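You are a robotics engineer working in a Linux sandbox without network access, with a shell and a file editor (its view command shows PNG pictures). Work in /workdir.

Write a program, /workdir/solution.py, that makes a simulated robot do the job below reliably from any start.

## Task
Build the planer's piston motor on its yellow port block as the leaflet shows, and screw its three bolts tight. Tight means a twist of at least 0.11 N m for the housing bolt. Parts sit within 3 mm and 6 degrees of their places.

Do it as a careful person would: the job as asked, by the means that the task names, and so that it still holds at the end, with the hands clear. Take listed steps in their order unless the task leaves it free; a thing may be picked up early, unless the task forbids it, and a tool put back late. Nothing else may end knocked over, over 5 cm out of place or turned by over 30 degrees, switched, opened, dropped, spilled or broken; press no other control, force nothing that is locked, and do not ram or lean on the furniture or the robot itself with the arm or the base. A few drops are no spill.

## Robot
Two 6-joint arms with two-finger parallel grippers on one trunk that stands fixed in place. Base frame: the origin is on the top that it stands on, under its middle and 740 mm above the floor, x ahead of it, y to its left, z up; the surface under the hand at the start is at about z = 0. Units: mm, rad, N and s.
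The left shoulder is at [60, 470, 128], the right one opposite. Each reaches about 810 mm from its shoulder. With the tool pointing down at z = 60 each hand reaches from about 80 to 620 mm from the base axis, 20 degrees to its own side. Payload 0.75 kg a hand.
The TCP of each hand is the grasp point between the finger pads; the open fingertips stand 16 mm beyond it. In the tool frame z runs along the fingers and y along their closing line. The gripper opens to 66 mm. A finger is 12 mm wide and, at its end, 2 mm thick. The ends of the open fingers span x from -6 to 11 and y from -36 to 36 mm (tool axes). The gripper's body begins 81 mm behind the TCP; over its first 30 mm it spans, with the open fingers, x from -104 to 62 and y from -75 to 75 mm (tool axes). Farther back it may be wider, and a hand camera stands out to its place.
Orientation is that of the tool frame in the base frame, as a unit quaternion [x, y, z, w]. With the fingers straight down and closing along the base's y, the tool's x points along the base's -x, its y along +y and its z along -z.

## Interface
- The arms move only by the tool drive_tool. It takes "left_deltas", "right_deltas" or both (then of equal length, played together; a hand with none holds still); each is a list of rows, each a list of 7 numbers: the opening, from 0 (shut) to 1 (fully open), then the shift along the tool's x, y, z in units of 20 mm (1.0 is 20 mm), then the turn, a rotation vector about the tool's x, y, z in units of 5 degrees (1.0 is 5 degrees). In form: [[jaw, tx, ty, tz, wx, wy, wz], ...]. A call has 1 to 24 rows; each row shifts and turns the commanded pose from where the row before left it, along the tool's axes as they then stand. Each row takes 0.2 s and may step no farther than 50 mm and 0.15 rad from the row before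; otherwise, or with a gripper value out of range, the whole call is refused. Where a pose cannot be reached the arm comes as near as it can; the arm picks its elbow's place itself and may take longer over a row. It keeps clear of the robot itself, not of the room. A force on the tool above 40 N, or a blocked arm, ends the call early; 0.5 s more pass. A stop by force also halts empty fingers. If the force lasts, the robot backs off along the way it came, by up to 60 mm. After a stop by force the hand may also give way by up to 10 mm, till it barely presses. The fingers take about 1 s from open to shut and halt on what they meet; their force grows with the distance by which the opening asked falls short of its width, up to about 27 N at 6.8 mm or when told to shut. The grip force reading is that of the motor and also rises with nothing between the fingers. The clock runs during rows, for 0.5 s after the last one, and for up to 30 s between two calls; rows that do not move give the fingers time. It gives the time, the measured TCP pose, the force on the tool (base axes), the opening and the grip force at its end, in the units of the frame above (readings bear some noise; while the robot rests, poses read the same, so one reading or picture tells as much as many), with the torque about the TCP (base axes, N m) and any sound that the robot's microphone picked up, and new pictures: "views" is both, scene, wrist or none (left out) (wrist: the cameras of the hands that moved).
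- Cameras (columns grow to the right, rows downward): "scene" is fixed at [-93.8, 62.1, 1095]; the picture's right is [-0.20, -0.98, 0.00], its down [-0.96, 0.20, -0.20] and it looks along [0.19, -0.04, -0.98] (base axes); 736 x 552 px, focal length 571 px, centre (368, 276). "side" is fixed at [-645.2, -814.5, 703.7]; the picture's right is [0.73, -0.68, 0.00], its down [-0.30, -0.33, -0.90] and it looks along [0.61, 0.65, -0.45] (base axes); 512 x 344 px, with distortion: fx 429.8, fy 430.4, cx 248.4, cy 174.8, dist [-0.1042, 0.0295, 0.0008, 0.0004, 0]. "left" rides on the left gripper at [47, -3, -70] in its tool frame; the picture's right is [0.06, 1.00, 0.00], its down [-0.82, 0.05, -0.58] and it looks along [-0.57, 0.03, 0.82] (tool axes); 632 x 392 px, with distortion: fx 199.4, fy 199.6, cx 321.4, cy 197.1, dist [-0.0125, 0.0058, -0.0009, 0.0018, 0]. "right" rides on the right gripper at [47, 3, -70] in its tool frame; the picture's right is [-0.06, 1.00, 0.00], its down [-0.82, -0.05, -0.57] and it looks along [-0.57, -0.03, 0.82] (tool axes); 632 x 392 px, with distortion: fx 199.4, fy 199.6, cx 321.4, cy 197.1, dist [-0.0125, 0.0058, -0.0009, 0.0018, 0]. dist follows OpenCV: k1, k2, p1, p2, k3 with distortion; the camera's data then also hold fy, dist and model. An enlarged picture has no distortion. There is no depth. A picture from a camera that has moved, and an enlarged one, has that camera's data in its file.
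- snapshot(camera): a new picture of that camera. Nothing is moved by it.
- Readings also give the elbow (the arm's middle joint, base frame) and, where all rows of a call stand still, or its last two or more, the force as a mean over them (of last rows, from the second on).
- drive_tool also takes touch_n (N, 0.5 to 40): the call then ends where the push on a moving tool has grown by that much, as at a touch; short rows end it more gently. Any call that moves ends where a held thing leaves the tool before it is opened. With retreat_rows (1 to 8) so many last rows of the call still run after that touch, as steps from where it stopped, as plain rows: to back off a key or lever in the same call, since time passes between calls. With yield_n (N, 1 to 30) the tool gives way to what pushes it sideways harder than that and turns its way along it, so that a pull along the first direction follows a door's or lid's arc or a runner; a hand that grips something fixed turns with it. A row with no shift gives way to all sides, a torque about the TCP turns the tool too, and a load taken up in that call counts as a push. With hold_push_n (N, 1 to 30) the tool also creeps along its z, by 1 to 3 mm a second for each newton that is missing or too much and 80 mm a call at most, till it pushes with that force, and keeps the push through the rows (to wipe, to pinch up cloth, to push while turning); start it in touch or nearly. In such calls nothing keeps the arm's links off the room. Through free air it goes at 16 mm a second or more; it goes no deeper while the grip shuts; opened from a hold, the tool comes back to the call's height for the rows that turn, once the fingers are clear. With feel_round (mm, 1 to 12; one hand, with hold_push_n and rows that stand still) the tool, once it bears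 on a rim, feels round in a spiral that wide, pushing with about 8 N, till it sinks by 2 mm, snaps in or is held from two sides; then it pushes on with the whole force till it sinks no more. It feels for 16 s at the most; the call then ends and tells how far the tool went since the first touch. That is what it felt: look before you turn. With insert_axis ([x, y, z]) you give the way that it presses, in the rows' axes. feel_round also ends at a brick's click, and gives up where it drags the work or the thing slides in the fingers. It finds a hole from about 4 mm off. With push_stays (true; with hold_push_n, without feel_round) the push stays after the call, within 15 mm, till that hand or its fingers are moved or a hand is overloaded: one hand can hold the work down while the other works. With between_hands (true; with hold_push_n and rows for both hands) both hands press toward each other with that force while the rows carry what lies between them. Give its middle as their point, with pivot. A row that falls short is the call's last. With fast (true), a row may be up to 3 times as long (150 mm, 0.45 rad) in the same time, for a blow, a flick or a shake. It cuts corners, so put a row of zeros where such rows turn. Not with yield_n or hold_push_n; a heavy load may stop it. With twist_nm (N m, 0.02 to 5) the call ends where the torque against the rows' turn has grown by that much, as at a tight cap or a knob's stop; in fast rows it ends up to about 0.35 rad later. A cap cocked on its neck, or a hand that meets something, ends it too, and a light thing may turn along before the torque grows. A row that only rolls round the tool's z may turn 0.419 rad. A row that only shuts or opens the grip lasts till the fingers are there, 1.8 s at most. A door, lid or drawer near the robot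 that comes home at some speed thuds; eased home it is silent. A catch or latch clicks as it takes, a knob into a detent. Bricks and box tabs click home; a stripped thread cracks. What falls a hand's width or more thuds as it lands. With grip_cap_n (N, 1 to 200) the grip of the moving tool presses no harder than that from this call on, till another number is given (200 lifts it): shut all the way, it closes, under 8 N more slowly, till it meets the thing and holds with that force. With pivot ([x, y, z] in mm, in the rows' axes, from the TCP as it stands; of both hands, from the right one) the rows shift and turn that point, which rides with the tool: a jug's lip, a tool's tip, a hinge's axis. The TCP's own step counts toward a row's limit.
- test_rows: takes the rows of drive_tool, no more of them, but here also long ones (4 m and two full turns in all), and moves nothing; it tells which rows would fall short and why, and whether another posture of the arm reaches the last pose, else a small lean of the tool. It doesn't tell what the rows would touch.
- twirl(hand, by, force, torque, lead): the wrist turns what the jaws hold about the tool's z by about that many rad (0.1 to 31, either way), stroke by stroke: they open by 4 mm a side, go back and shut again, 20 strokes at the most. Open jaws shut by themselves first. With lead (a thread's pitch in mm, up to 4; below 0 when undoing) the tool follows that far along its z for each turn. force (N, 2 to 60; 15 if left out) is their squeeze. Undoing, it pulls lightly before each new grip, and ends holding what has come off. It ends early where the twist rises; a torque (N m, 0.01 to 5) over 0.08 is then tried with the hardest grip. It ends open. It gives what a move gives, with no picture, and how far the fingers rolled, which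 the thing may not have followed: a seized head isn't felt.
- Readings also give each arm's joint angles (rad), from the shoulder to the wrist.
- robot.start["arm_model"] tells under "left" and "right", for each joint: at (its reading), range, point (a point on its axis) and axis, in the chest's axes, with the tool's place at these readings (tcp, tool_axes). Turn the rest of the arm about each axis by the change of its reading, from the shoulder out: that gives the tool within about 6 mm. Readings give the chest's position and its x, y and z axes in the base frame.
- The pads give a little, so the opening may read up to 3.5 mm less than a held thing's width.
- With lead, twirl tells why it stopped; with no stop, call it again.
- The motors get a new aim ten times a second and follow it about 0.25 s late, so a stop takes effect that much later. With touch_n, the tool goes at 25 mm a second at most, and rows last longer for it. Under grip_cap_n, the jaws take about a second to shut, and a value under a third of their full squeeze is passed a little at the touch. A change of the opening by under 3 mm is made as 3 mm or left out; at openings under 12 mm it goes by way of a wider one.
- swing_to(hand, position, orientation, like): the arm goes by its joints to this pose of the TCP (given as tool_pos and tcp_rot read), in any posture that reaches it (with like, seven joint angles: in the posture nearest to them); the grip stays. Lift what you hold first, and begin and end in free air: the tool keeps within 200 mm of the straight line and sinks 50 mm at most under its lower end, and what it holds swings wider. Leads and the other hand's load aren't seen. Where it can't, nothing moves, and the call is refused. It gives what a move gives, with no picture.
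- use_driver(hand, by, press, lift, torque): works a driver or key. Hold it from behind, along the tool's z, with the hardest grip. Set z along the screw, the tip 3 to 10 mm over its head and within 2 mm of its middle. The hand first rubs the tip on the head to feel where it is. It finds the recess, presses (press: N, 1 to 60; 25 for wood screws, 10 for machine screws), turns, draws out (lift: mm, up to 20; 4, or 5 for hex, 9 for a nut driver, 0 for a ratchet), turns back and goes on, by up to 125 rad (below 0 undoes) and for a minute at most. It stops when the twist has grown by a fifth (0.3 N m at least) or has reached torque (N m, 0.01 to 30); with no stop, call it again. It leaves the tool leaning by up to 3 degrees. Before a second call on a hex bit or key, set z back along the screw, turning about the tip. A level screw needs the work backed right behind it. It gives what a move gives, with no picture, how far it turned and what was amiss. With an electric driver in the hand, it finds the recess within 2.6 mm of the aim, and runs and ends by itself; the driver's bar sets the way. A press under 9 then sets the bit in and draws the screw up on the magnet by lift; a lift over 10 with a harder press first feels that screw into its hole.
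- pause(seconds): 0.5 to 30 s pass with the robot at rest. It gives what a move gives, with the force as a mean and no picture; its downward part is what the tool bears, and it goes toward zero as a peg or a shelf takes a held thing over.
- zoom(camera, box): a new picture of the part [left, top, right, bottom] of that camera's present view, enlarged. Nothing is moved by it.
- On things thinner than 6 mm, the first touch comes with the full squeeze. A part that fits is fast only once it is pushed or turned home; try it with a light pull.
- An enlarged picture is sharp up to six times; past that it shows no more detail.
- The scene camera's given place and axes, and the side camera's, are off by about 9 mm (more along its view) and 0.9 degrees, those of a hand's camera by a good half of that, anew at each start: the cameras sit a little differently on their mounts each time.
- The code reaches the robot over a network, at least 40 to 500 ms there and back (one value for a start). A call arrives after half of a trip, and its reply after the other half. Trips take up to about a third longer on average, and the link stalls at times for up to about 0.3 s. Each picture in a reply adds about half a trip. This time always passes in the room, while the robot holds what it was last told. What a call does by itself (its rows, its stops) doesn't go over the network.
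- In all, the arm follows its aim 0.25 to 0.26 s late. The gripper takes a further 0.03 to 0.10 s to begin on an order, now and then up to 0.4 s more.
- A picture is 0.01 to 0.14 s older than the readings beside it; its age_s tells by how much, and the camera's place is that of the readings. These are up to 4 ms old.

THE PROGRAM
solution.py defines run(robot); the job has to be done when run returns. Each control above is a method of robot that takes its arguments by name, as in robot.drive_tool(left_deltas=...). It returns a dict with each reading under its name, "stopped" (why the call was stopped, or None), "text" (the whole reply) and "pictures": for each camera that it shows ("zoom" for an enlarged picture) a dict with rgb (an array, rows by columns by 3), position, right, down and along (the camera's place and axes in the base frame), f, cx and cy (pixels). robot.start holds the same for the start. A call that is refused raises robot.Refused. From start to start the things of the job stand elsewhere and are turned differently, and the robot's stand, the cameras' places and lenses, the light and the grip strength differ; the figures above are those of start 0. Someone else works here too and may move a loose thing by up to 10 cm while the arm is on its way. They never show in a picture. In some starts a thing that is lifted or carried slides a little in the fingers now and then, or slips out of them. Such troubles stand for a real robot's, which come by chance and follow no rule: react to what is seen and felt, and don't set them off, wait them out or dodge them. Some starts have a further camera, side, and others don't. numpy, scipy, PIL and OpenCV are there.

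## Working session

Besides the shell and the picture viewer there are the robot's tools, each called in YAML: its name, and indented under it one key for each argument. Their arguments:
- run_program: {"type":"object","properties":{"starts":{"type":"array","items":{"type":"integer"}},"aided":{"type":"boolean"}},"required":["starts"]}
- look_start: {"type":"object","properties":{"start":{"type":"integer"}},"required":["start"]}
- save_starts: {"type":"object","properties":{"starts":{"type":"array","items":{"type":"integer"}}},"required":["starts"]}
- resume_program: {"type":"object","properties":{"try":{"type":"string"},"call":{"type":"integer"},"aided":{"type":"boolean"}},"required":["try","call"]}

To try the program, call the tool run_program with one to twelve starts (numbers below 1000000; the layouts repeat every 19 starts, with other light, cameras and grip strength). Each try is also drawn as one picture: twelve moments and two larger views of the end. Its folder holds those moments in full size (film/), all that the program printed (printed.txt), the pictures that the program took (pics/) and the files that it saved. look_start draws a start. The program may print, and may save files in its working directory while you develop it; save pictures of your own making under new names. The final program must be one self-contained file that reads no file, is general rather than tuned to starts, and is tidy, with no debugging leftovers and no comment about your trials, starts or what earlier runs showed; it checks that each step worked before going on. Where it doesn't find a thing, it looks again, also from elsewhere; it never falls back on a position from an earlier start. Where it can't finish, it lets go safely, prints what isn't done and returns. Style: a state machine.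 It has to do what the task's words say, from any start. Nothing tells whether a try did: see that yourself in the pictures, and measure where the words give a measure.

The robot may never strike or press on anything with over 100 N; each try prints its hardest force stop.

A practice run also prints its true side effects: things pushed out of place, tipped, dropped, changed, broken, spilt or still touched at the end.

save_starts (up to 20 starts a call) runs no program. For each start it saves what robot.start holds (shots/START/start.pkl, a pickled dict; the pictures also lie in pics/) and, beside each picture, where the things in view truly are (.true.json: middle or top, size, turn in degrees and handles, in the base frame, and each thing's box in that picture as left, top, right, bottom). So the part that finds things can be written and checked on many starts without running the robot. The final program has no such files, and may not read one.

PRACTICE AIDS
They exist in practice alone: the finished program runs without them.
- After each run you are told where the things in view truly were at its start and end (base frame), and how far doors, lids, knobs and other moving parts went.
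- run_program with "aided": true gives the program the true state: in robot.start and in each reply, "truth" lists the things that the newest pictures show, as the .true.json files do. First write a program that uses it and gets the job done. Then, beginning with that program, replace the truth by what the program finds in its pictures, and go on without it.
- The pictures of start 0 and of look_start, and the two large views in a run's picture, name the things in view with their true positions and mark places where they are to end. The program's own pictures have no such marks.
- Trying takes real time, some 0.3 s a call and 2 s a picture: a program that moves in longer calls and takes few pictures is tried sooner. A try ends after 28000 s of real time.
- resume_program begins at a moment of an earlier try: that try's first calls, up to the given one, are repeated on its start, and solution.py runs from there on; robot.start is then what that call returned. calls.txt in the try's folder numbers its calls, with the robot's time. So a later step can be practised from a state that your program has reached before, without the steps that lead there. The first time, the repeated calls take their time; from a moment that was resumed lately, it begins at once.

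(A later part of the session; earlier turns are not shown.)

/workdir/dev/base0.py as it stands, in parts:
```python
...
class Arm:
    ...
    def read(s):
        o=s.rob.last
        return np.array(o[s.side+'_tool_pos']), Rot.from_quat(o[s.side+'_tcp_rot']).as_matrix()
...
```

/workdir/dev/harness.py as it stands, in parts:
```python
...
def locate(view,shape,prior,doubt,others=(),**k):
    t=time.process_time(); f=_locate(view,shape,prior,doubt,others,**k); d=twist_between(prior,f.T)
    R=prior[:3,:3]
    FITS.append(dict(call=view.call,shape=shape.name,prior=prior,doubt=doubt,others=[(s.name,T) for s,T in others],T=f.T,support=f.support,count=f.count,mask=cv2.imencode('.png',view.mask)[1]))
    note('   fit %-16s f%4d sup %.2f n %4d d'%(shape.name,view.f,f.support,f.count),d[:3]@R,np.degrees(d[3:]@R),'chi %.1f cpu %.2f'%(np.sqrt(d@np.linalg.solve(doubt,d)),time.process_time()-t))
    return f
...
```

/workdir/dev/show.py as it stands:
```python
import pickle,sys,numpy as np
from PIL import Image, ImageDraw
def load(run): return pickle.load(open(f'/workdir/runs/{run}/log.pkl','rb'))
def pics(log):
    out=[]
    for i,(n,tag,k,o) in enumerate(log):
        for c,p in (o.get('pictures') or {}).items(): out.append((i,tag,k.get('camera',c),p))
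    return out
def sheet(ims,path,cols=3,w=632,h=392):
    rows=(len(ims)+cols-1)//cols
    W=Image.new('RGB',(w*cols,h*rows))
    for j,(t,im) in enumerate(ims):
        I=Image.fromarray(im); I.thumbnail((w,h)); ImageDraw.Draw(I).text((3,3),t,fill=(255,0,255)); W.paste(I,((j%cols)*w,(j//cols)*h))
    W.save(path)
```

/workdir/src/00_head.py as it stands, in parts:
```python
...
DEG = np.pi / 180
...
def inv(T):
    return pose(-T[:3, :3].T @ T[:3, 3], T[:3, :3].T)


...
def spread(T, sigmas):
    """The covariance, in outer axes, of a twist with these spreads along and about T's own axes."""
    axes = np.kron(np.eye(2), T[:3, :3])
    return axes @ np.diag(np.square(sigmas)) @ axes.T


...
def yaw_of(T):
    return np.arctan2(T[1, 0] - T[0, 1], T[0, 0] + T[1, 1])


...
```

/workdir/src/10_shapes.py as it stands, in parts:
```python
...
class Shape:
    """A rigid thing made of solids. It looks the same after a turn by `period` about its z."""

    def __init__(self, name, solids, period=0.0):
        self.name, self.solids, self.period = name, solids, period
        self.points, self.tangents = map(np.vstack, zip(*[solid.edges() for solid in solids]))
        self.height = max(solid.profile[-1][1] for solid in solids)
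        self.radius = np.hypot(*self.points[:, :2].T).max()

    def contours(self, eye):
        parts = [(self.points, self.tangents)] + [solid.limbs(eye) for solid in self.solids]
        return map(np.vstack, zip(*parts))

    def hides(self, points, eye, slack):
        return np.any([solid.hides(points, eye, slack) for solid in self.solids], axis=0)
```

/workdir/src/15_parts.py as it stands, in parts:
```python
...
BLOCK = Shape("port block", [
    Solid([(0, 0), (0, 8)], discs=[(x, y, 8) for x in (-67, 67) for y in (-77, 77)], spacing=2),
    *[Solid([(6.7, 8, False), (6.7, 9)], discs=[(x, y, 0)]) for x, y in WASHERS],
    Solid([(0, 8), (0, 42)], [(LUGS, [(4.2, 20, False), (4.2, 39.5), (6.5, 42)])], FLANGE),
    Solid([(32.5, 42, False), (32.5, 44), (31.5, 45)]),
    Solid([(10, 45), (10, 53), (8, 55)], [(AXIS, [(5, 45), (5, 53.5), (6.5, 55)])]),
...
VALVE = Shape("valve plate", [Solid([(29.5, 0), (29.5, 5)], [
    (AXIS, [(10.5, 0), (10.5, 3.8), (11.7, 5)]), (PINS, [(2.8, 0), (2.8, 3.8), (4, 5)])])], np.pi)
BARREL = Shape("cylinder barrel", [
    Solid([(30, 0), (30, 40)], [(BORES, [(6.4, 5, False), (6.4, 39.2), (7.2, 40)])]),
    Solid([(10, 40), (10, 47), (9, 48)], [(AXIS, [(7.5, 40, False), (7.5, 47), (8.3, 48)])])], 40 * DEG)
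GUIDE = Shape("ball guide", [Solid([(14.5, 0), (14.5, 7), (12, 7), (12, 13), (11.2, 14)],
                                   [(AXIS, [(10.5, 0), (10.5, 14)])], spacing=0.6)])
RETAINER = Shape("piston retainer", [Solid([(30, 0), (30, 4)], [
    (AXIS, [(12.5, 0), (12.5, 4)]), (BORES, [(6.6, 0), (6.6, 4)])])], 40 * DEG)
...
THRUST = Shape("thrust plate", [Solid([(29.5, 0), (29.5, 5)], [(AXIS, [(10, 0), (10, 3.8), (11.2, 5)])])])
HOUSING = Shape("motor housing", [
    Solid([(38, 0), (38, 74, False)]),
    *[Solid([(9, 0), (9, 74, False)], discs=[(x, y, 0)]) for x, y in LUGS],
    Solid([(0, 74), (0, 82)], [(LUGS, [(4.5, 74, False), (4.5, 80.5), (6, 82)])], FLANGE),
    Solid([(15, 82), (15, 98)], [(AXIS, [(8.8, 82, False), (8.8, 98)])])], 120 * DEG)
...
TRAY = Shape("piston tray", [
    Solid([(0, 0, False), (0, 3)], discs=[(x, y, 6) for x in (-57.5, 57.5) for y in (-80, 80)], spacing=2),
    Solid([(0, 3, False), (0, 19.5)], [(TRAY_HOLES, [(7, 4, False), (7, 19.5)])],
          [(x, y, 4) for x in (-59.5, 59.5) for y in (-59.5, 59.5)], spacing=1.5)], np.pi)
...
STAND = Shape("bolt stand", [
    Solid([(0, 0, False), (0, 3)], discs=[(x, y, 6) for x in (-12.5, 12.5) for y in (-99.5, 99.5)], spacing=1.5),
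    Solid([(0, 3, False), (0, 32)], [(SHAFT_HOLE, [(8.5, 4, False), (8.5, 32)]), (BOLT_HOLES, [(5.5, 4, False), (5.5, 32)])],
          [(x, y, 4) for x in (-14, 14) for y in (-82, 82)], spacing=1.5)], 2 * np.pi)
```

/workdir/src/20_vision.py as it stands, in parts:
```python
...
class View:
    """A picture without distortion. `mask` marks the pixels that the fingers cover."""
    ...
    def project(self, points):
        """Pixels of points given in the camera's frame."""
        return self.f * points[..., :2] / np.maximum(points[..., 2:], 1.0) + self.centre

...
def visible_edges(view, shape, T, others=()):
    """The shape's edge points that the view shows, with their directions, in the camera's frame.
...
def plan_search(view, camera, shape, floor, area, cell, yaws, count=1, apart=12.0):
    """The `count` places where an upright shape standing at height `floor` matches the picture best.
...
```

run_program:
  starts: [0,1,5,6,10,15,18]

```text
start 0: the program ran to its end; ended at 13 s after 13 calls; force stops 0; side effects: none; picture: runs/006_start0/film.png
truly, at the start (base frame, mm): valve plate middle [75.0, 145.0, 16.0], turned -70.0 degrees; cylinder barrel middle [175.0, 179.0, 24.0], turned -86.0 degrees; ball guide middle [295.0, 129.0, 7.0], turned -108.0 degrees; piston retainer middle [75.0, 235.0, 15.0], turned -90.0 degrees; motor piston middle [59.0, -169.0, 29.0], turned -90.0 degrees; motor piston middle [59.0, -215.0, 29.0], turned -90.0 degrees; motor piston middle [59.0, -261.0, 29.0], turned -90.0 degrees; motor piston middle [105.0, -169.0, 29.0], turned -90.0 degrees; motor piston middle [105.0, -215.0, 29.0], turned -90.0 degrees; motor piston middle [105.0, -261.0, 29.0], turned -90.0 degrees; motor piston middle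 [151.0, -169.0, 29.0], turned -90.0 degrees; motor piston middle [151.0, -215.0, 29.0], turned -90.0 degrees; motor piston middle [151.0, -261.0, 29.0], turned -90.0 degrees; drive shaft middle [250.0, -166.0, 58.0], turned -90.0 degrees; thrust plate middle [75.0, 325.0, 16.0], turned -90.0 degrees; motor housing middle [210.0, 320.0, 49.0], turned -80.0 degrees
truly, at the end (base frame, mm): valve plate middle [75.0, 145.0, 16.0], turned -70.0 degrees; cylinder barrel middle [175.0, 179.0, 24.0], turned -86.0 degrees; ball guide middle [295.0, 129.0, 7.0], turned -108.0 degrees; piston retainer middle [75.0, 235.0, 15.0], turned -90.0 degrees; motor piston middle [59.0, -169.0, 29.0], turned -90.0 degrees; motor piston middle [59.0, -215.0, 29.0], turned -90.0 degrees; motor piston middle [59.0, -261.0, 29.0], turned -90.0 degrees; motor piston middle [105.0, -169.0, 29.0], turned -90.0 degrees; motor piston middle [105.0, -215.0, 29.0], turned -90.0 degrees; motor piston middle [105.0, -261.0, 29.0], turned -90.0 degrees; motor piston middle [151.0, -169.0, 29.0], turned -90.0 degrees; motor piston middle [151.0, -215.0, 29.0], turned -90.0 degrees; motor piston middle [151.0, -261.0, 29.0], turned -90.0 degrees; drive shaft middle [250.0, -166.0, 58.0], turned -90.0 degrees; thrust plate middle [75.0, 325.0, 16.0], turned -90.0 degrees; motor housing middle [210.0, 320.0, 49.0], turned -80.0 degrees
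calls 13 wall 12 cpu 1

start 1: the program ran to its end; ended at 9 s after 13 calls; force stops 0; side effects: none; picture: runs/006_start1/film.png
truly, at the start (base frame, mm): valve plate middle [75.0, 145.0, 16.0], turned -70.0 degrees; cylinder barrel middle [180.0, 167.0, 24.0], turned -102.0 degrees; ball guide middle [262.0, 170.0, 7.0], turned -65.0 degrees; piston retainer middle [75.0, 235.0, 15.0], turned -90.0 degrees; motor piston middle [59.0, -169.0, 29.0], turned -90.0 degrees; motor piston middle [59.0, -215.0, 29.0], turned -90.0 degrees; motor piston middle [59.0, -261.0, 29.0], turned -90.0 degrees; motor piston middle [105.0, -169.0, 29.0], turned -90.0 degrees; motor piston middle [105.0, -215.0, 29.0], turned -90.0 degrees; motor piston middle [105.0, -261.0, 29.0], turned -90.0 degrees; motor piston middle [151.0, -169.0, 29.0], turned -90.0 degrees; motor piston middle [151.0, -215.0, 29.0], turned -90.0 degrees; motor piston middle [151.0, -261.0, 29.0], turned -90.0 degrees; drive shaft middle [250.0, -166.0, 58.0], turned -90.0 degrees; thrust plate middle [75.0, 325.0, 16.0], turned -90.0 degrees; motor housing middle [226.0, 285.0, 49.0], turned -89.0 degrees
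truly, at the end (base frame, mm): valve plate middle [75.0, 145.0, 16.0], turned -70.0 degrees; cylinder barrel middle [180.0, 167.0, 24.0], turned -102.0 degrees; ball guide middle [262.0, 170.0, 7.0], turned -65.0 degrees; piston retainer middle [75.0, 235.0, 15.0], turned -90.0 degrees; motor piston middle [59.0, -169.0, 29.0], turned -90.0 degrees; motor piston middle [59.0, -215.0, 29.0], turned -90.0 degrees; motor piston middle [59.0, -261.0, 29.0], turned -90.0 degrees; motor piston middle [105.0, -169.0, 29.0], turned -90.0 degrees; motor piston middle [105.0, -215.0, 29.0], turned -90.0 degrees; motor piston middle [105.0, -261.0, 29.0], turned -90.0 degrees; motor piston middle [151.0, -169.0, 29.0], turned -90.0 degrees; motor piston middle [151.0, -215.0, 29.0], turned -90.0 degrees; motor piston middle [151.0, -261.0, 29.0], turned -90.0 degrees; drive shaft middle [250.0, -166.0, 58.0], turned -90.0 degrees; thrust plate middle [75.0, 325.0, 16.0], turned -90.0 degrees; motor housing middle [226.0, 285.0, 49.0], turned -89.0 degrees
calls 13 wall 10 cpu 1

start 5: the program ran to its end; ended at 10 s after 13 calls; force stops 0; side effects: none; picture: runs/006_start5/film.png
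truly, at the start (base frame, mm): valve plate middle [75.0, 145.0, 16.0], turned -70.0 degrees; cylinder barrel middle [192.0, 155.0, 24.0], turned -79.0 degrees; ball guide middle [280.0, 202.0, 7.0], turned -82.0 degrees; piston retainer middle [75.0, 235.0, 15.0], turned -90.0 degrees; motor piston middle [59.0, -169.0, 29.0], turned -90.0 degrees; motor piston middle [59.0, -215.0, 29.0], turned -90.0 degrees; motor piston middle [59.0, -261.0, 29.0], turned -90.0 degrees; motor piston middle [105.0, -169.0, 29.0], turned -90.0 degrees; motor piston middle [105.0, -215.0, 29.0], turned -90.0 degrees; motor piston middle [105.0, -261.0, 29.0], turned -90.0 degrees; motor piston middle [151.0, -169.0, 29.0], turned -90.0 degrees; motor piston middle [151.0, -215.0, 29.0], turned -90.0 degrees; motor piston middle [151.0, -261.0, 29.0], turned -90.0 degrees; drive shaft middle [250.0, -166.0, 58.0], turned -90.0 degrees; thrust plate middle [75.0, 325.0, 16.0], turned -90.0 degrees; motor housing middle [301.0, 310.0, 49.0], turned -55.0 degrees
truly, at the end (base frame, mm): valve plate middle [75.0, 145.0, 16.0], turned -70.0 degrees; cylinder barrel middle [192.0, 155.0, 24.0], turned -79.0 degrees; ball guide middle [280.0, 202.0, 7.0], turned -82.0 degrees; piston retainer middle [75.0, 235.0, 15.0], turned -90.0 degrees; motor piston middle [59.0, -169.0, 29.0], turned -90.0 degrees; motor piston middle [59.0, -215.0, 29.0], turned -90.0 degrees; motor piston middle [59.0, -261.0, 29.0], turned -90.0 degrees; motor piston middle [105.0, -169.0, 29.0], turned -90.0 degrees; motor piston middle [105.0, -215.0, 29.0], turned -90.0 degrees; motor piston middle [105.0, -261.0, 29.0], turned -90.0 degrees; motor piston middle [151.0, -169.0, 29.0], turned -90.0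 degrees; motor piston middle [151.0, -215.0, 29.0], turned -90.0 degrees; motor piston middle [151.0, -261.0, 29.0], turned -90.0 degrees; drive shaft middle [250.0, -166.0, 58.0], turned -90.0 degrees; thrust plate middle [75.0, 325.0, 16.0], turned -90.0 degrees; motor housing middle [301.0, 310.0, 49.0], turned -55.0 degrees
calls 13 wall 11 cpu 1

start 6: the program ran to its end; ended at 10 s after 13 calls; force stops 0; side effects: none; picture: runs/006_start6/film.png
truly, at the start (base frame, mm): valve plate middle [75.0, 145.0, 16.0], turned -70.0 degrees; cylinder barrel middle [185.0, 140.0, 24.0], turned -82.0 degrees; ball guide middle [183.0, 206.0, 7.0], turned -90.0 degrees; piston retainer middle [75.0, 235.0, 15.0], turned -90.0 degrees; motor piston middle [59.0, -169.0, 29.0], turned -90.0 degrees; motor piston middle [59.0, -215.0, 29.0], turned -90.0 degrees; motor piston middle [59.0, -261.0, 29.0], turned -90.0 degrees; motor piston middle [105.0, -169.0, 29.0], turned -90.0 degrees; motor piston middle [105.0, -215.0, 29.0], turned -90.0 degrees; motor piston middle [105.0, -261.0, 29.0], turned -90.0 degrees; motor piston middle [151.0, -169.0, 29.0], turned -90.0 degrees; motor piston middle [151.0, -215.0, 29.0], turned -90.0 degrees; motor piston middle [151.0, -261.0, 29.0], turned -90.0 degrees; drive shaft middle [250.0, -166.0, 58.0], turned -90.0 degrees; thrust plate middle [75.0, 325.0, 16.0], turned -90.0 degrees; motor housing middle [276.0, 256.0, 49.0], turned -86.0 degrees
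truly, at the end (base frame, mm): valve plate middle [75.0, 145.0, 16.0], turned -70.0 degrees; cylinder barrel middle [185.0, 140.0, 24.0], turned -82.0 degrees; ball guide middle [183.0, 206.0, 7.0], turned -90.0 degrees; piston retainer middle [75.0, 235.0, 15.0], turned -90.0 degrees; motor piston middle [59.0, -169.0, 29.0], turned -90.0 degrees; motor piston middle [59.0, -215.0, 29.0], turned -90.0 degrees; motor piston middle [59.0, -261.0, 29.0], turned -90.0 degrees; motor piston middle [105.0, -169.0, 29.0], turned -90.0 degrees; motor piston middle [105.0, -215.0, 29.0], turned -90.0 degrees; motor piston middle [105.0, -261.0, 29.0], turned -90.0 degrees; motor piston middle [151.0, -169.0, 29.0], turned -90.0 degrees; motor piston middle [151.0, -215.0, 29.0], turned -90.0 degrees; motor piston middle [151.0, -261.0, 29.0], turned -90.0 degrees; drive shaft middle [250.0, -166.0, 58.0], turned -90.0 degrees; thrust plate middle [75.0, 325.0, 16.0], turned -90.0 degrees; motor housing middle [276.0, 256.0, 49.0], turned -86.0 degrees
calls 13 wall 11 cpu 1

start 10: the program ran to its end; ended at 8 s after 13 calls; force stops 0; side effects: none; picture: runs/006_start10/film.png
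truly, at the start (base frame, mm): valve plate middle [75.0, 145.0, 16.0], turned -70.0 degrees; cylinder barrel middle [174.0, 145.0, 24.0], turned -101.0 degrees; ball guide middle [255.0, 147.0, 7.0], turned -67.0 degrees; piston retainer middle [75.0, 235.0, 15.0], turned -90.0 degrees; motor piston middle [59.0, -169.0, 29.0], turned -90.0 degrees; motor piston middle [59.0, -215.0, 29.0], turned -90.0 degrees; motor piston middle [59.0, -261.0, 29.0], turned -90.0 degrees; motor piston middle [105.0, -169.0, 29.0], turned -90.0 degrees; motor piston middle [105.0, -215.0, 29.0], turned -90.0 degrees; motor piston middle [105.0, -261.0, 29.0], turned -90.0 degrees; motor piston middle [151.0, -169.0, 29.0], turned -90.0 degrees; motor piston middle [151.0, -215.0, 29.0], turned -90.0 degrees; motor piston middle [151.0, -261.0, 29.0], turned -90.0 degrees; drive shaft middle [250.0, -166.0, 58.0], turned -90.0 degrees; thrust plate middle [75.0, 325.0, 16.0], turned -90.0 degrees; motor housing middle [273.0, 266.0, 49.0], turned -49.0 degrees
truly, at the end (base frame, mm): valve plate middle [75.0, 145.0, 16.0], turned -70.0 degrees; cylinder barrel middle [174.0, 145.0, 24.0], turned -101.0 degrees; ball guide middle [255.0, 147.0, 7.0], turned -67.0 degrees; piston retainer middle [75.0, 235.0, 15.0], turned -90.0 degrees; motor piston middle [59.0, -169.0, 29.0], turned -90.0 degrees; motor piston middle [59.0, -215.0, 29.0], turned -90.0 degrees; motor piston middle [59.0, -261.0, 29.0], turned -90.0 degrees; motor piston middle [105.0, -169.0, 29.0], turned -90.0 degrees; motor piston middle [105.0, -215.0, 29.0], turned -90.0 degrees; motor piston middle [105.0, -261.0, 29.0], turned -90.0 degrees; motor piston middle [151.0, -169.0, 29.0], turned -90.0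 degrees; motor piston middle [151.0, -215.0, 29.0], turned -90.0 degrees; motor piston middle [151.0, -261.0, 29.0], turned -90.0 degrees; drive shaft middle [250.0, -166.0, 58.0], turned -90.0 degrees; thrust plate middle [75.0, 325.0, 16.0], turned -90.0 degrees; motor housing middle [273.0, 266.0, 49.0], turned -49.0 degrees
calls 13 wall 10 cpu 1

start 15: the program ran to its end; ended at 10 s after 13 calls; force stops 0; side effects: none; picture: runs/006_start15/film.png
truly, at the start (base frame, mm): valve plate middle [75.0, 145.0, 16.0], turned -70.0 degrees; cylinder barrel middle [192.0, 136.0, 24.0], turned -96.0 degrees; ball guide middle [297.0, 188.0, 7.0], turned -79.0 degrees; piston retainer middle [75.0, 235.0, 15.0], turned -90.0 degrees; motor piston middle [59.0, -169.0, 29.0], turned -90.0 degrees; motor piston middle [59.0, -215.0, 29.0], turned -90.0 degrees; motor piston middle [59.0, -261.0, 29.0], turned -90.0 degrees; motor piston middle [105.0, -169.0, 29.0], turned -90.0 degrees; motor piston middle [105.0, -215.0, 29.0], turned -90.0 degrees; motor piston middle [105.0, -261.0, 29.0], turned -90.0 degrees; motor piston middle [151.0, -169.0, 29.0], turned -90.0 degrees; motor piston middle [151.0, -215.0, 29.0], turned -90.0 degrees; motor piston middle [151.0, -261.0, 29.0], turned -90.0 degrees; drive shaft middle [250.0, -166.0, 58.0], turned -90.0 degrees; thrust plate middle [75.0, 325.0, 16.0], turned -90.0 degrees; motor housing middle [245.0, 288.0, 49.0], turned -66.0 degrees
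truly, at the end (base frame, mm): valve plate middle [75.0, 145.0, 16.0], turned -70.0 degrees; cylinder barrel middle [192.0, 136.0, 24.0], turned -96.0 degrees; ball guide middle [297.0, 188.0, 7.0], turned -79.0 degrees; piston retainer middle [75.0, 235.0, 15.0], turned -90.0 degrees; motor piston middle [59.0, -169.0, 29.0], turned -90.0 degrees; motor piston middle [59.0, -215.0, 29.0], turned -90.0 degrees; motor piston middle [59.0, -261.0, 29.0], turned -90.0 degrees; motor piston middle [105.0, -169.0, 29.0], turned -90.0 degrees; motor piston middle [105.0, -215.0, 29.0], turned -90.0 degrees; motor piston middle [105.0, -261.0, 29.0], turned -90.0 degrees; motor piston middle [151.0, -169.0, 29.0], turned -90.0 degrees; motor piston middle [151.0, -215.0, 29.0], turned -90.0 degrees; motor piston middle [151.0, -261.0, 29.0], turned -90.0 degrees; drive shaft middle [250.0, -166.0, 58.0], turned -90.0 degrees; thrust plate middle [75.0, 325.0, 16.0], turned -90.0 degrees; motor housing middle [245.0, 288.0, 49.0], turned -66.0 degrees
calls 13 wall 11 cpu 1

start 18: the program ran to its end; ended at 13 s after 13 calls; force stops 0; side effects: none; picture: runs/006_start18/film.png
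truly, at the start (base frame, mm): valve plate middle [75.0, 145.0, 16.0], turned -70.0 degrees; cylinder barrel middle [186.0, 161.0, 24.0], turned -104.0 degrees; ball guide middle [335.0, 138.0, 7.0], turned -67.0 degrees; piston retainer middle [75.0, 235.0, 15.0], turned -90.0 degrees; motor piston middle [59.0, -169.0, 29.0], turned -90.0 degrees; motor piston middle [59.0, -215.0, 29.0], turned -90.0 degrees; motor piston middle [59.0, -261.0, 29.0], turned -90.0 degrees; motor piston middle [105.0, -169.0, 29.0], turned -90.0 degrees; motor piston middle [105.0, -215.0, 29.0], turned -90.0 degrees; motor piston middle [105.0, -261.0, 29.0], turned -90.0 degrees; motor piston middle [151.0, -169.0, 29.0], turned -90.0 degrees; motor piston middle [151.0, -215.0, 29.0], turned -90.0 degrees; motor piston middle [151.0, -261.0, 29.0], turned -90.0 degrees; drive shaft middle [250.0, -166.0, 58.0], turned -90.0 degrees; thrust plate middle [75.0, 325.0, 16.0], turned -90.0 degrees; motor housing middle [253.0, 295.0, 49.0], turned -43.0 degrees
truly, at the end (base frame, mm): valve plate middle [75.0, 145.0, 16.0], turned -70.0 degrees; cylinder barrel middle [186.0, 161.0, 24.0], turned -104.0 degrees; ball guide middle [335.0, 138.0, 7.0], turned -67.0 degrees; piston retainer middle [75.0, 235.0, 15.0], turned -90.0 degrees; motor piston middle [59.0, -169.0, 29.0], turned -90.0 degrees; motor piston middle [59.0, -215.0, 29.0], turned -90.0 degrees; motor piston middle [59.0, -261.0, 29.0], turned -90.0 degrees; motor piston middle [105.0, -169.0, 29.0], turned -90.0 degrees; motor piston middle [105.0, -215.0, 29.0], turned -90.0 degrees; motor piston middle [105.0, -261.0, 29.0], turned -90.0 degrees; motor piston middle [151.0, -169.0, 29.0], turned -90.0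 degrees; motor piston middle [151.0, -215.0, 29.0], turned -90.0 degrees; motor piston middle [151.0, -261.0, 29.0], turned -90.0 degrees; drive shaft middle [250.0, -166.0, 58.0], turned -90.0 degrees; thrust plate middle [75.0, 325.0, 16.0], turned -90.0 degrees; motor housing middle [253.0, 295.0, 49.0], turned -43.0 degrees
calls 13 wall 12 cpu 1
```

```bash
cd /workdir; cat runs/006_start*/notes.txt; cat > dev/lib.py <<'EOF'
import glob,sys,pickle,json,os,time
sys.path.insert(0,'/workdir/dev')
for _f in sorted(glob.glob('/workdir/src/*.py')): exec(compile(open(_f).read(),_f,'exec'))
from show import load,pics,sheet
from PIL import Image
np.set_printoptions(linewidth=200,suppress=True,precision=2)
SH={v.name:v for v in list(globals().values()) if isinstance(v,Shape)}
class Run:
    def __init__(s,name):
        s.dir=glob.glob('/workdir/runs/'+name)[0]; s.log,s.fits=pickle.load(open(s.dir+'/log.pkl','rb')); s.by={e[0]:e for e in s.log}
    def zooms(s): return [e[0] for e in s.log if e[1]=='zoom']
    def view(s,call):
        p=dict(s.by[call][4]['cam']); p['rgb']=np.array(Image.open('%s/pics/%03d_zoom.png'%(s.dir,call)).convert('RGB')); v=View(p); v.call=call
        for f in s.fits:
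            if f['call']==call: v.mask=cv2.imdecode(f['mask'],0); break
        return v
    def draw(s,call,k=1.5,prior=False,crop=None):
        v=s.view(call); im=cv2.resize(v.rgb,None,fx=k,fy=k,interpolation=cv2.INTER_CUBIC); t=str(call)
        for f in s.fits:
            if f['call']==call and f['shape'] in SH:
                oth=[(SH[n],T) for n,T in f['others'] if n in SH]
                if prior: overlay(v,SH[f['shape']],f['prior'],oth,k,(255,0,0),im)
                overlay(v,SH[f['shape']],f['T'],oth,k,(0,255,0),im); t+=' %s %.2f'%(f['shape'].split()[-1],f['support'])
        return t,im
def overlay(view,shape,T,others=(),k=2,color=(0,255,0),im=None):
    if im is None: im=cv2.resize(view.rgb,None,fx=k,fy=k,interpolation=cv2.INTER_CUBIC)
    p,t=visible_edges(view,shape,T,others)
    for u,v in np.round((view.project(p)+.5)*k-.5).astype(int): im[v,u]=color
    return im
def crop_to(im,view,shape,T,k=2,pad=20):
    p,t=visible_edges(view,shape,T); q=(view.project(p)+.5)*k
    a=np.maximum(q.min(0)-pad,0).astype(int); b=(q.max(0)+pad).astype(int)
    return im[a[1]:b[1],a[0]:b[0]]
EOF
cd dev; cat > b6.py <<'EOF'
from lib import *
ims=[]
for s in (0,1,5,6,10,15,18):
    R=Run('006_start%d'%s); z=R.zooms(); print(s,z,[round(R.view(c).f) for c in z]); ims.append((str(s),R.view(z[2]).rgb))
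R=Run('006_start1'); ims+=[('tile',R.view(c).rgb) for c in R.zooms()[4:6]]
sheet(ims,'/tmp/a.png',3,620,465)
EOF
python3 b6.py
```

```text
[3] calib True [-1.78  4.06 -7.05  0.   -0.   -0.  ]
[6] calib True [ 6.31  1.09 -3.18 -0.   -0.    0.  ]
[3] calib True [ 3.48 -0.88 -4.53 -0.   -0.   -0.  ]
[6] calib True [ 7.23 -0.78 -9.91 -0.    0.    0.  ]
[3] calib True [-3.27 -2.18  8.2   0.01  0.   -0.01]
[6] calib True [ 4.16 -3.46 -2.88  0.    0.    0.  ]
[3] calib True [ 1.36 -4.61  4.89  0.   -0.   -0.  ]
[6] calib True [  7.08  -2.58 -11.62  -0.     0.     0.  ]
[3] calib True [-3.17  3.7   4.78 -0.    0.    0.01]
[6] calib False [0. 0. 0. 0. 0. 0.]
[3] calib True [-2.81 -2.38  1.33 -0.    0.    0.  ]
[6] calib True [-8.43 -0.14  9.09 -0.01 -0.    0.01]
[3] calib True [ 2.99 -3.52  5.24 -0.   -0.    0.  ]
[6] calib True [-4.75 -3.6   5.67  0.    0.   -0.01]Traceback (most recent call last):
  File "/workdir/dev/b6.py", line 4, in <module>
    R=Run('006_start%d'%s); z=R.zooms(); print(s,z,[round(R.view(c).f) for c in z]); ims.append((str(s),R.view(z[2]).rgb))
                                                          ~~~~~~^^^
  File "/workdir/dev/lib.py", line 13, in view
    p=dict(s.by[call][4]['cam']); p['rgb']=np.array(Image.open('%s/pics/%03d_zoom.png'%(s.dir,call)).convert('RGB')); v=View(p); v.call=call
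                                                    ~~~~~~~~~~^^^^^^^^^^^^^^^^^^^^^^^^^^^^^^^^^^^^^^
    fp = builtins.open(filename, "rb")
FileNotFoundError: [Errno 2] No such file or directory: '/workdir/runs/006_start0/pics/006_zoom.png'
```

View /tmp/a.png

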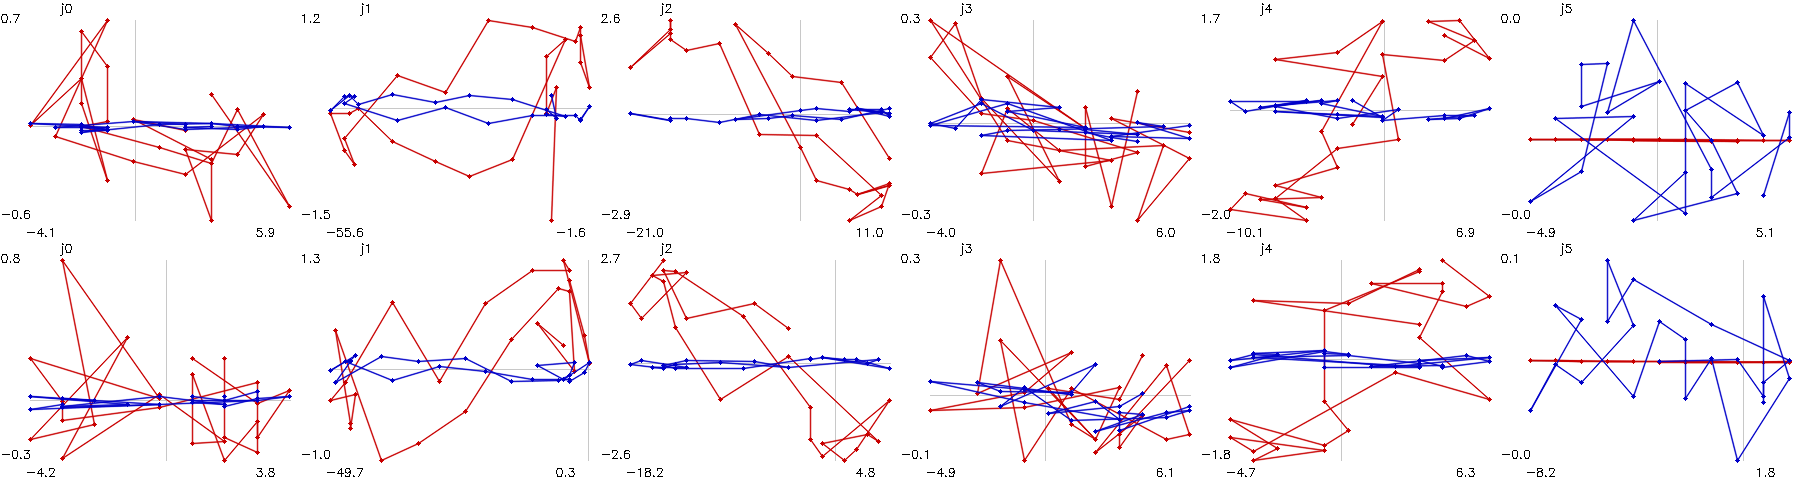

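```bash
cd /workdir/runs/006_start0; ls pics; cat calls.txt | cut -c1-150; cat pics/003_zoom.json | head -c 600; ls ../003_start0/pics | tail -12; head -14 ../003_start0/calls.txt | cut -c1-100
```

```text
000_left.json
000_left.png
000_right.json
000_right.png
000_scene.json
000_scene.png
000_side.json
000_side.png
003_zoom.json
003_zoom.png
007_zoom.json
007_zoom.png
008_zoom.json
008_zoom.png
009_zoom.json
009_zoom.png
010_zoom.json
010_zoom.png
012_zoom.json
012_zoom.png
013_zoom.json
013_zoom.png
014_zoom.json
014_zoom.png
015_zoom.json
015_zoom.png
1 1.0 s swing_to
2 3.1 s drive_tool
3 3.5 s zoom
4 5.2 s swing_to
5 8.2 s drive_tool
6 8.6 s zoom
7 9.4 s zoom
8 9.9 s zoom
9 10.5 s zoom
10 11.0 s zoom
11 11.5 s zoom
12 12.0 s zoom
13 12.5 s zoom
{"position": [310.2, 492.5, 328.8], "right": [-0.1591, 0.9872, 0.0011], "down": [0.8019, 0.1286, 0.5834], "along": [0.5759, 0.0936, -0.8122], "f": 196.9, "cx": 318.8, "cy": 195.2, "age_s": 0.054}120_zoom.json
120_zoom.png
121_zoom.json
121_zoom.png
123_zoom.json
123_zoom.png
124_zoom.json
124_zoom.png
126_zoom.json
126_zoom.png
127_zoom.json
127_zoom.png
1 1.7 s drive_tool
2 6.0 s drive_tool
3 6.3 s snapshot
4 6.8 s zoom
5 7.4 s snapshot
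6 7.9 s snapshot
7 10.1 s drive_tool
8 10.4 s snapshot
9 10.9 s zoom
10 11.4 s zoom
11 13.2 s drive_tool
12 15.0 s drive_tool
13 16.2 s drive_tool
14 17.5 s drive_tool
```

```bash
cd /workdir/dev; python3 - <<'EOF'
s=open('lib.py').read()
s=s.replace("""Image.open('%s/pics/%03d_zoom.png'%(s.dir,call))""","""Image.open(s.files[call])""")
s=s.replace("""s.by={e[0]:e for e in s.log}
""","""s.by={e[0]:e for e in s.log}
        z=s.zooms(); f=sorted(glob.glob(s.dir+'/pics/*_zoom.png'),key=lambda n:int(os.path.basename(n).split('_')[0])); s.files=dict(zip(z,f[-len(z):] if len(f)>len(z)+2 else f))
""")
open('lib.py','w').write(s)
EOF
python3 b6.py
```

```text
0 [3, 6, 7, 8, 9, 10, 11, 12, 13] [197, 197, 889, 1643, 1624, 1593, 1730, 1709, 1686]
1 [3, 6, 7, 8, 9, 10, 11, 12, 13] [197, 197, 911, 1642, 1605, 1570, 1749, 1722, 1698]
5 [3, 6, 7, 8, 9, 10, 11, 12, 13] [197, 197, 751, 1562, 1376, 1420, 1697, 1496, 1310]
6 [3, 6, 7, 8, 9, 10, 11, 12, 13] [197, 197, 1006, 1694, 1803, 1909, 1847, 1956, 2062]
10 [3, 6, 7, 8, 9, 10, 11, 12, 13] [197, 197, 938, 1860, 1877, 1892, 2169, 2122, 2030]
15 [3, 6, 7, 8, 9, 10, 11, 12, 13] [197, 197, 922, 1958, 1776, 1764, 2082, 1891, 1710]
18 [3, 6, 7, 8, 9, 10, 11, 12, 13] [197, 197, 757, 1452, 1386, 1330, 1514, 1476, 1416]
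```

View /tmp/a.png

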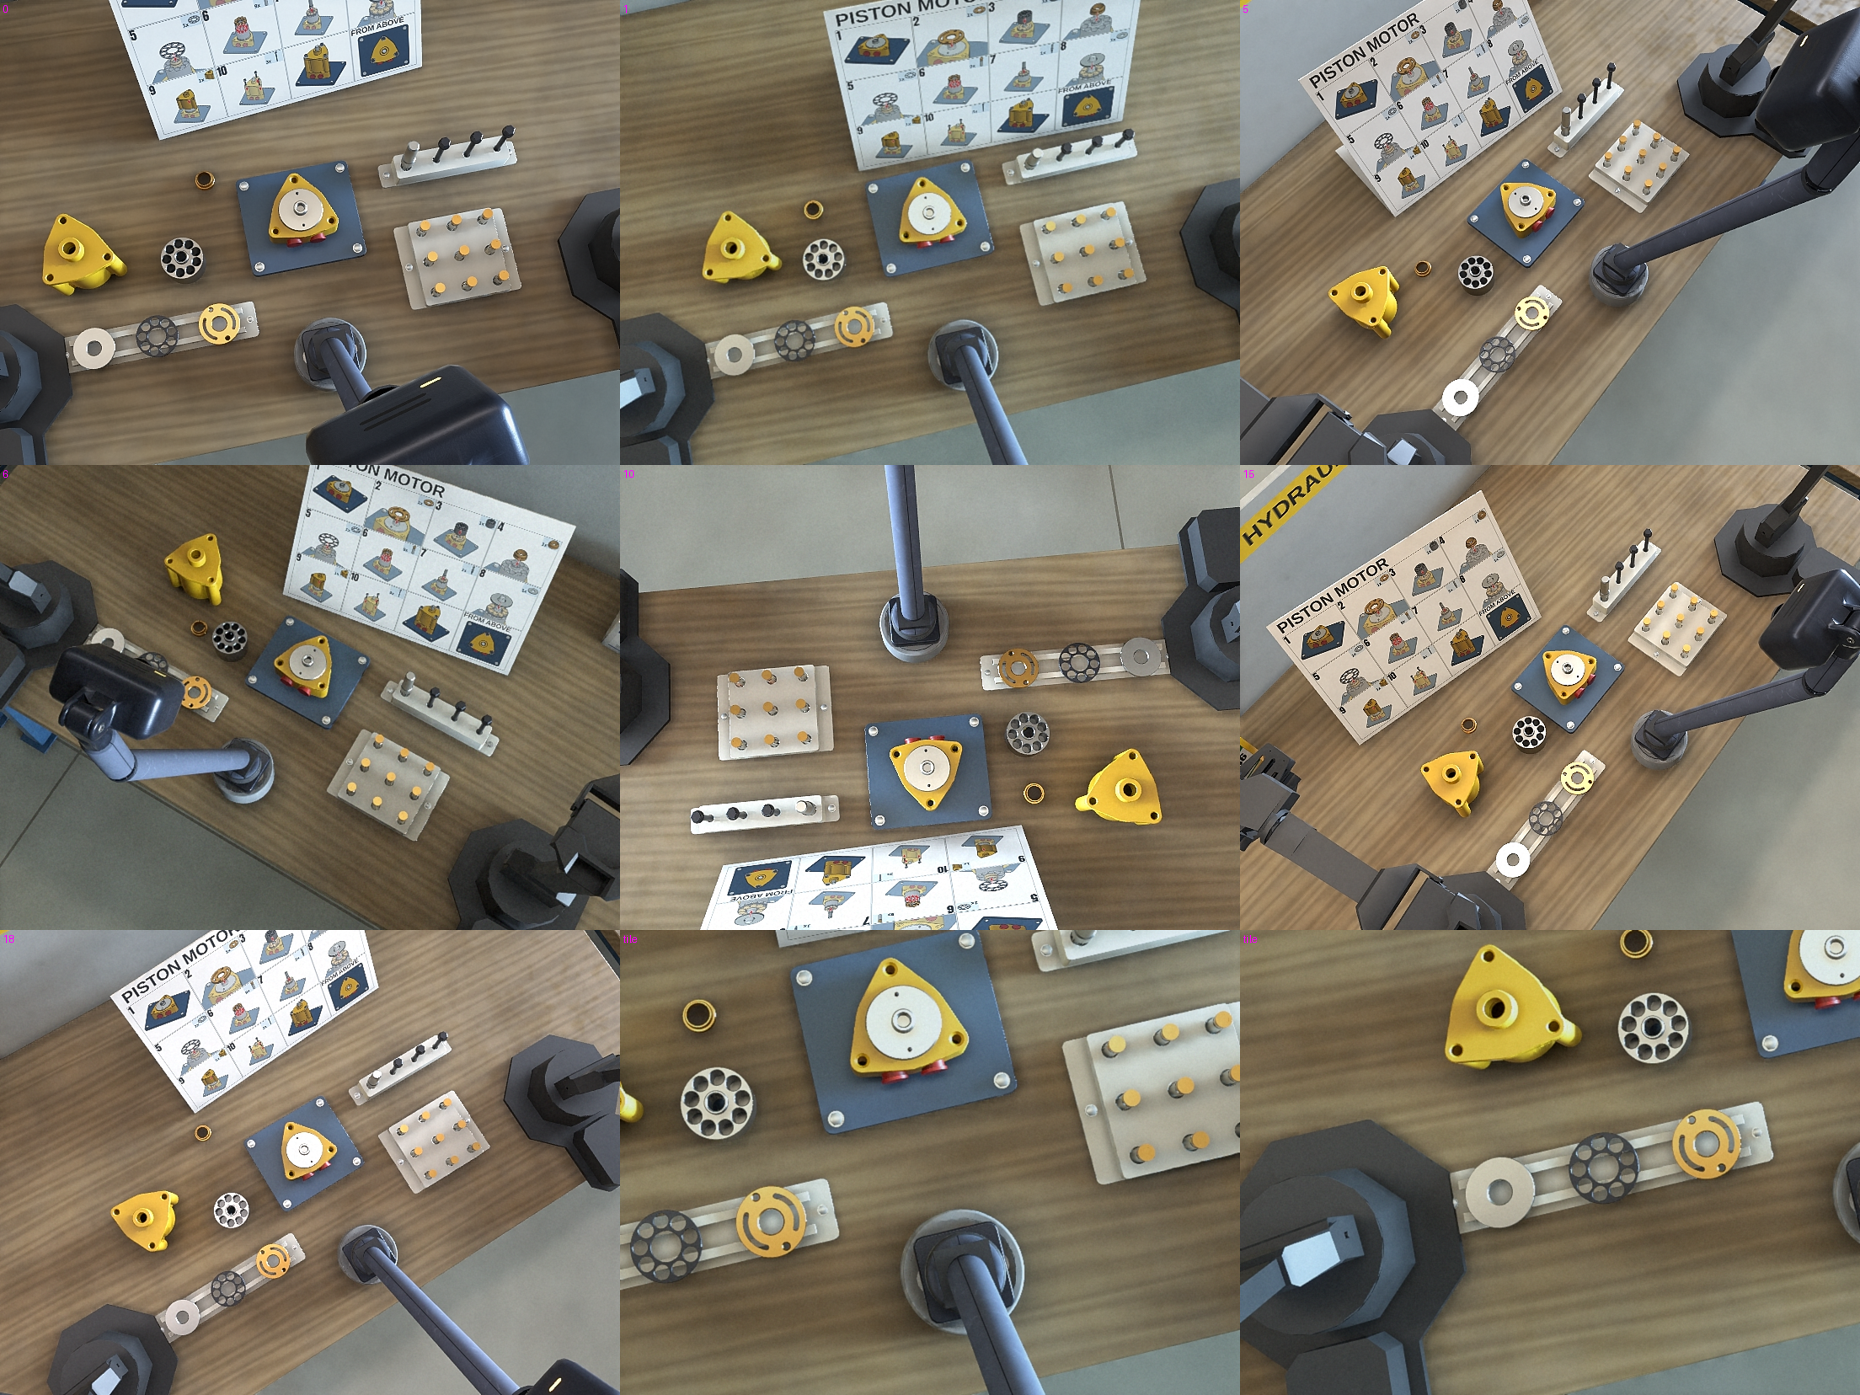

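```bash
cd /workdir; python3 - <<'EOF'
p='src/10_shapes.py'
s=open(p).read()
s=s.replace('''    """A rigid thing made of solids. It looks the same after a turn by `period` about its z."""

    def __init__(self, name, solids, period=0.0):
        self.name, self.solids, self.period = name, solids, period
        self.points, self.tangents = map(np.vstack, zip(*[solid.edges() for solid in solids]))
''','''    """A rigid thing made of solids. It looks the same after a turn by `period` about its z.

    `arcs` lists further edges around its axis as (radius, z, first angle, last angle).
    """

    def __init__(self, name, solids, period=0.0, arcs=()):
        self.name, self.solids, self.period = name, solids, period
        edges = [solid.edges() for solid in solids]
        for radius, z, first, last in arcs:
            angles = np.arange(first, last, 1 / radius)
            cos, sin = np.cos(angles), np.sin(angles)
            edges.append((np.c_[radius * cos, radius * sin, 0 * cos + z], np.c_[-sin, cos, 0 * cos]))
        self.points, self.tangents = map(np.vstack, zip(*edges))
''')
open(p,'w').write(s)
p='src/15_parts.py'
s=open(p).read()
s=s.replace('''(4, 5)])])], np.pi)''','''(4, 5)])])], np.pi,
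    [(radius, 5, (middle - 45) * DEG, (middle + 45) * DEG) for radius in (18.7, 24.3) for middle in (90, 270)])''')
open(p,'w').write(s)
EOF
cd dev; cat > b7.py <<'EOF'
from lib import *
area=(0,-400,450,400)
xs, ys = (np.linspace(area[i], area[i + 2], int((area[i + 2] - area[i]) / 300) + 2) for i in (0, 1))
A=[(x0,y0,x1,y1) for x0,x1 in zip(xs,xs[1:]) for y0,y1 in zip(ys,ys[1:])]
for s in map(int,sys.argv[1:]):
    R=Run('006_start%d'%s); z=R.zooms(); tiles=[(R.view(c),a) for c,a in zip(z[3:],A)]; wide=[(R.view(z[2]),area)]
    print('start',s)
    for sh,fl in ((BLOCK,0),(TRAY,0),(STAND,0),(HOUSING,0),(BARREL,0),(RETAINER,13),(VALVE,13),(THRUST,13),(GUIDE,0)):
        t=time.time(); cell=np.clip(sh.radius/28,1.2,2.5); C=[]
        yaws=np.arange(0,sh.period or 1e-6,2*cell/sh.radius)
        for v,a in (wide if sh.radius>70 else tiles):
            C+=[(sc,T,v) for sc,T in plan_search(v,v.given,sh,fl,a,cell,yaws,3,25)]
        C.sort(key=lambda c:-c[0]); t1=time.time()-t; out=''
        for sc,T,v in C[:4]:
            Tc=inv(v.given)@T; f=locate(v,sh,Tc,spread(Tc,[2,2,12,.012,.012,.03]))
            out+=' | %.2f %.2f (%4d %4d %4d)'%(sc,f.support,T[0,3],T[1,3],yaw_of(T)/DEG)
        print('  %-16s %.1fs'%(sh.name,t1),out)
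EOF
python3 b7.py 0 5 6 10
```

```text
start 0
  port block       9.1s  | 0.58 0.64 ( 230    0    0) | 0.26 0.25 ( 192  182    0) | 0.22 0.17 ( 447 -165    5)
  piston tray      1.1s  | 0.51 0.56 ( 120 -215    0) | 0.32 0.28 ( 240   25   90) | 0.27 0.29 ( 215    0  178)
  bolt stand       1.8s  | 0.47 0.65 ( 267 -237    0) | 0.34 0.20 ( 165    5    2) | 0.33 0.25 (  72 -235    0)
  motor housing    2.0s  | 0.58 0.35 ( 217    3    0) | 0.54 0.53 ( 221  324    8) | 0.48 0.51 ( 225  324    8) | 0.30 0.12 ( 428 -165    0)
  cylinder barrel  1.4s  | 0.66 0.68 ( 194  183    4) | 0.47 0.40 (  88  237    0) | 0.28 0.17 (  90  326   18) | 0.24 0.22 ( 232    2   27)
  piston retainer  0.4s  | 0.62 0.69 ( 200  186    4) | 0.54 0.58 (  92  241    0) | 0.37 0.29 (  93  333   22) | 0.22 0.14 ( 239   -3    9)
  valve plate      2.2s  | 0.72 0.74 (  92  150   18) | 0.45 0.46 (  93  332   41) | 0.38 0.37 ( 200  187  172) | 0.29 0.18 ( 240    0    0)
  thrust plate     0.2s  | 0.77 0.74 (  92  150    0) | 0.73 0.69 (  93  332    0) | 0.60 0.53 ( 200  186    0) | 0.43 0.25 ( 240    1    0)
  ball guide       0.3s  | 0.71 0.59 ( 316  133    0) | 0.71 0.59 ( 316  133    0) | 0.65 0.39 (  93  150    0) | 0.56 0.30 (  94  333    0)
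start 5
  port block       9.0s  | 0.63 0.67 ( 232   22    0) | 0.26 0.23 ( 340  317  153) | 0.25 0.19 ( 372 -172   -8)
  piston tray      0.8s  | 0.40 0.34 ( 125 -180    0) | 0.30 0.32 ( 242   45   90) | 0.26 0.29 ( 220   22    0)
  bolt stand       1.8s  | 0.42 0.62 ( 265 -207   -1) | 0.34 0.25 ( 167   32    0) | 0.33 0.35 (  97  282  177)
  motor housing    1.9s  | 0.58 0.48 ( 320  318   32) | 0.47 0.24 ( 217   35  118) | 0.28 0.24 ( 225   33  110) | 0.28 0.12 ( 351 -149  110)
  cylinder barrel  1.4s  | 0.66 0.68 ( 218  174    9) | 0.38 0.38 (  99  258    0) | 0.30 0.22 ( 234   20   27) | 0.27 0.15 ( 100  344   22)
  piston retainer  0.4s  | 0.70 0.70 ( 226  169    9) | 0.61 0.69 ( 224  169    9) | 0.51 0.59 ( 104  255    0) | 0.33 0.30 ( 106  343   22)
  valve plate      2.2s  | 0.68 0.69 ( 103  166   18) | 0.43 0.45 ( 106  343   55) | 0.41 0.28 ( 243   11    0) | 0.40 0.43 ( 226  170  135)
  thrust plate     0.2s  | 0.69 0.68 ( 106  343    0) | 0.68 0.66 ( 102  166    0) | 0.67 0.65 ( 226  169    0) | 0.62 0.63 ( 224  169    0)
  ball guide       0.3s  | 0.73 0.55 ( 305  219    0) | 0.62 0.35 ( 103  166    0) | 0.55 0.28 ( 106  343    0) | 0.55 0.30 ( 360  316    0)
start 6
  port block       9.1s  | 0.58 0.62 ( 225    5    0) | 0.23 0.16 ( 405 -225   18) | 0.23 0.19 ( 297  277    5)
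  piston tray      0.9s  | 0.48 0.53 ( 120 -212    0) | 0.27 0.24 ( 235  -20   90) | 0.26 0.28 ( 210    5    0)
  bolt stand       1.7s  | 0.49 0.68 ( 267 -232    0) | 0.38 0.38 (  62  282 -174) | 0.36 0.32 (  67  242 -174)
  motor housing    2.0s  | 0.57 0.48 ( 277  259    4) | 0.55 0.34 ( 211   -3    0) | 0.28 0.09 ( 385 -237   12) | 0.22 0.08 (  63  121   61)
  cylinder barrel  1.3s  | 0.64 0.64 ( 198  144    9) | 0.24 0.20 ( 227    7   18) | 0.22 0.16 (  79  140   18) | 0.22 0.21 ( 224    4   27)
  piston retainer  0.4s  | 0.64 0.64 ( 205  151    9) | 0.27 0.23 (  87  148   32) | 0.24 0.16 ( 237    9   13) | 0.20 0.16 (  84  327   13)
  valve plate      2.2s  | 0.58 0.54 (  87  147   18) | 0.38 0.36 ( 205  152  177) | 0.32 0.22 ( 235   11    0) | 0.29 0.13 ( 312  296   55)
  thrust plate     0.2s  | 0.63 0.50 (  87  147    0) | 0.62 0.54 ( 205  151    0) | 0.45 0.31 ( 235   11    0) | 0.39 0.36 (  85  327    0)
  ball guide       0.3s  | 0.71 0.62 ( 195  210    0) | 0.58 0.36 (  88  148    0) | 0.48 0.28 ( 313  297    0) | 0.46 0.26 ( 207  153    0)
start 10
  port block       8.1s  | 0.60 0.63 ( 217   15    0) | 0.28 0.19 ( 272  290  -78) | 0.27 0.23 ( 182  160  158)
  piston tray      0.9s  | 0.50 0.56 ( 112 -202    0) | 0.27 0.27 ( 230   37   90) | 0.25 0.25 ( 230   -7   87)
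  bolt stand       1.8s  | 0.63 0.74 ( 260 -222    0) | 0.47 0.58 ( 260 -195    0) | 0.47 0.54 ( 260 -250    0)
  motor housing    1.8s  | 0.59 0.48 ( 275  277   40) | 0.57 0.46 ( 221   13    0) | 0.48 0.43 ( 225   13    0) | 0.24 0.14 ( 269  151   61)
  cylinder barrel  1.3s  | 0.58 0.40 (  86  248    0) | 0.56 0.67 ( 181  160   27) | 0.26 0.28 ( 217   16   32) | 0.24 0.18 (  87  157   32)
  piston retainer  0.5s  | 0.67 0.65 (  81  253    0) | 0.52 0.63 ( 178  164   27) | 0.26 0.22 (  81  162   22) | 0.22 0.14 ( 216   17   27)
  valve plate      2.3s  | 0.61 0.57 (  81  162   18) | 0.41 0.36 (  81  253   79) | 0.31 0.41 ( 178  165   18) | 0.30 0.21 ( 214   15    0)
  thrust plate     0.2s  | 0.67 0.56 (  81  162    0) | 0.60 0.48 (  81  253    0) | 0.52 0.64 ( 178  164    0) | 0.48 0.56 ( 214   16    0)
  ball guide       0.3s  | 0.82 0.65 ( 264  163    0) | 0.62 0.30 (  80  255    0) | 0.57 0.24 ( 271  296    0) | 0.51 0.30 (  80  163    0)
```

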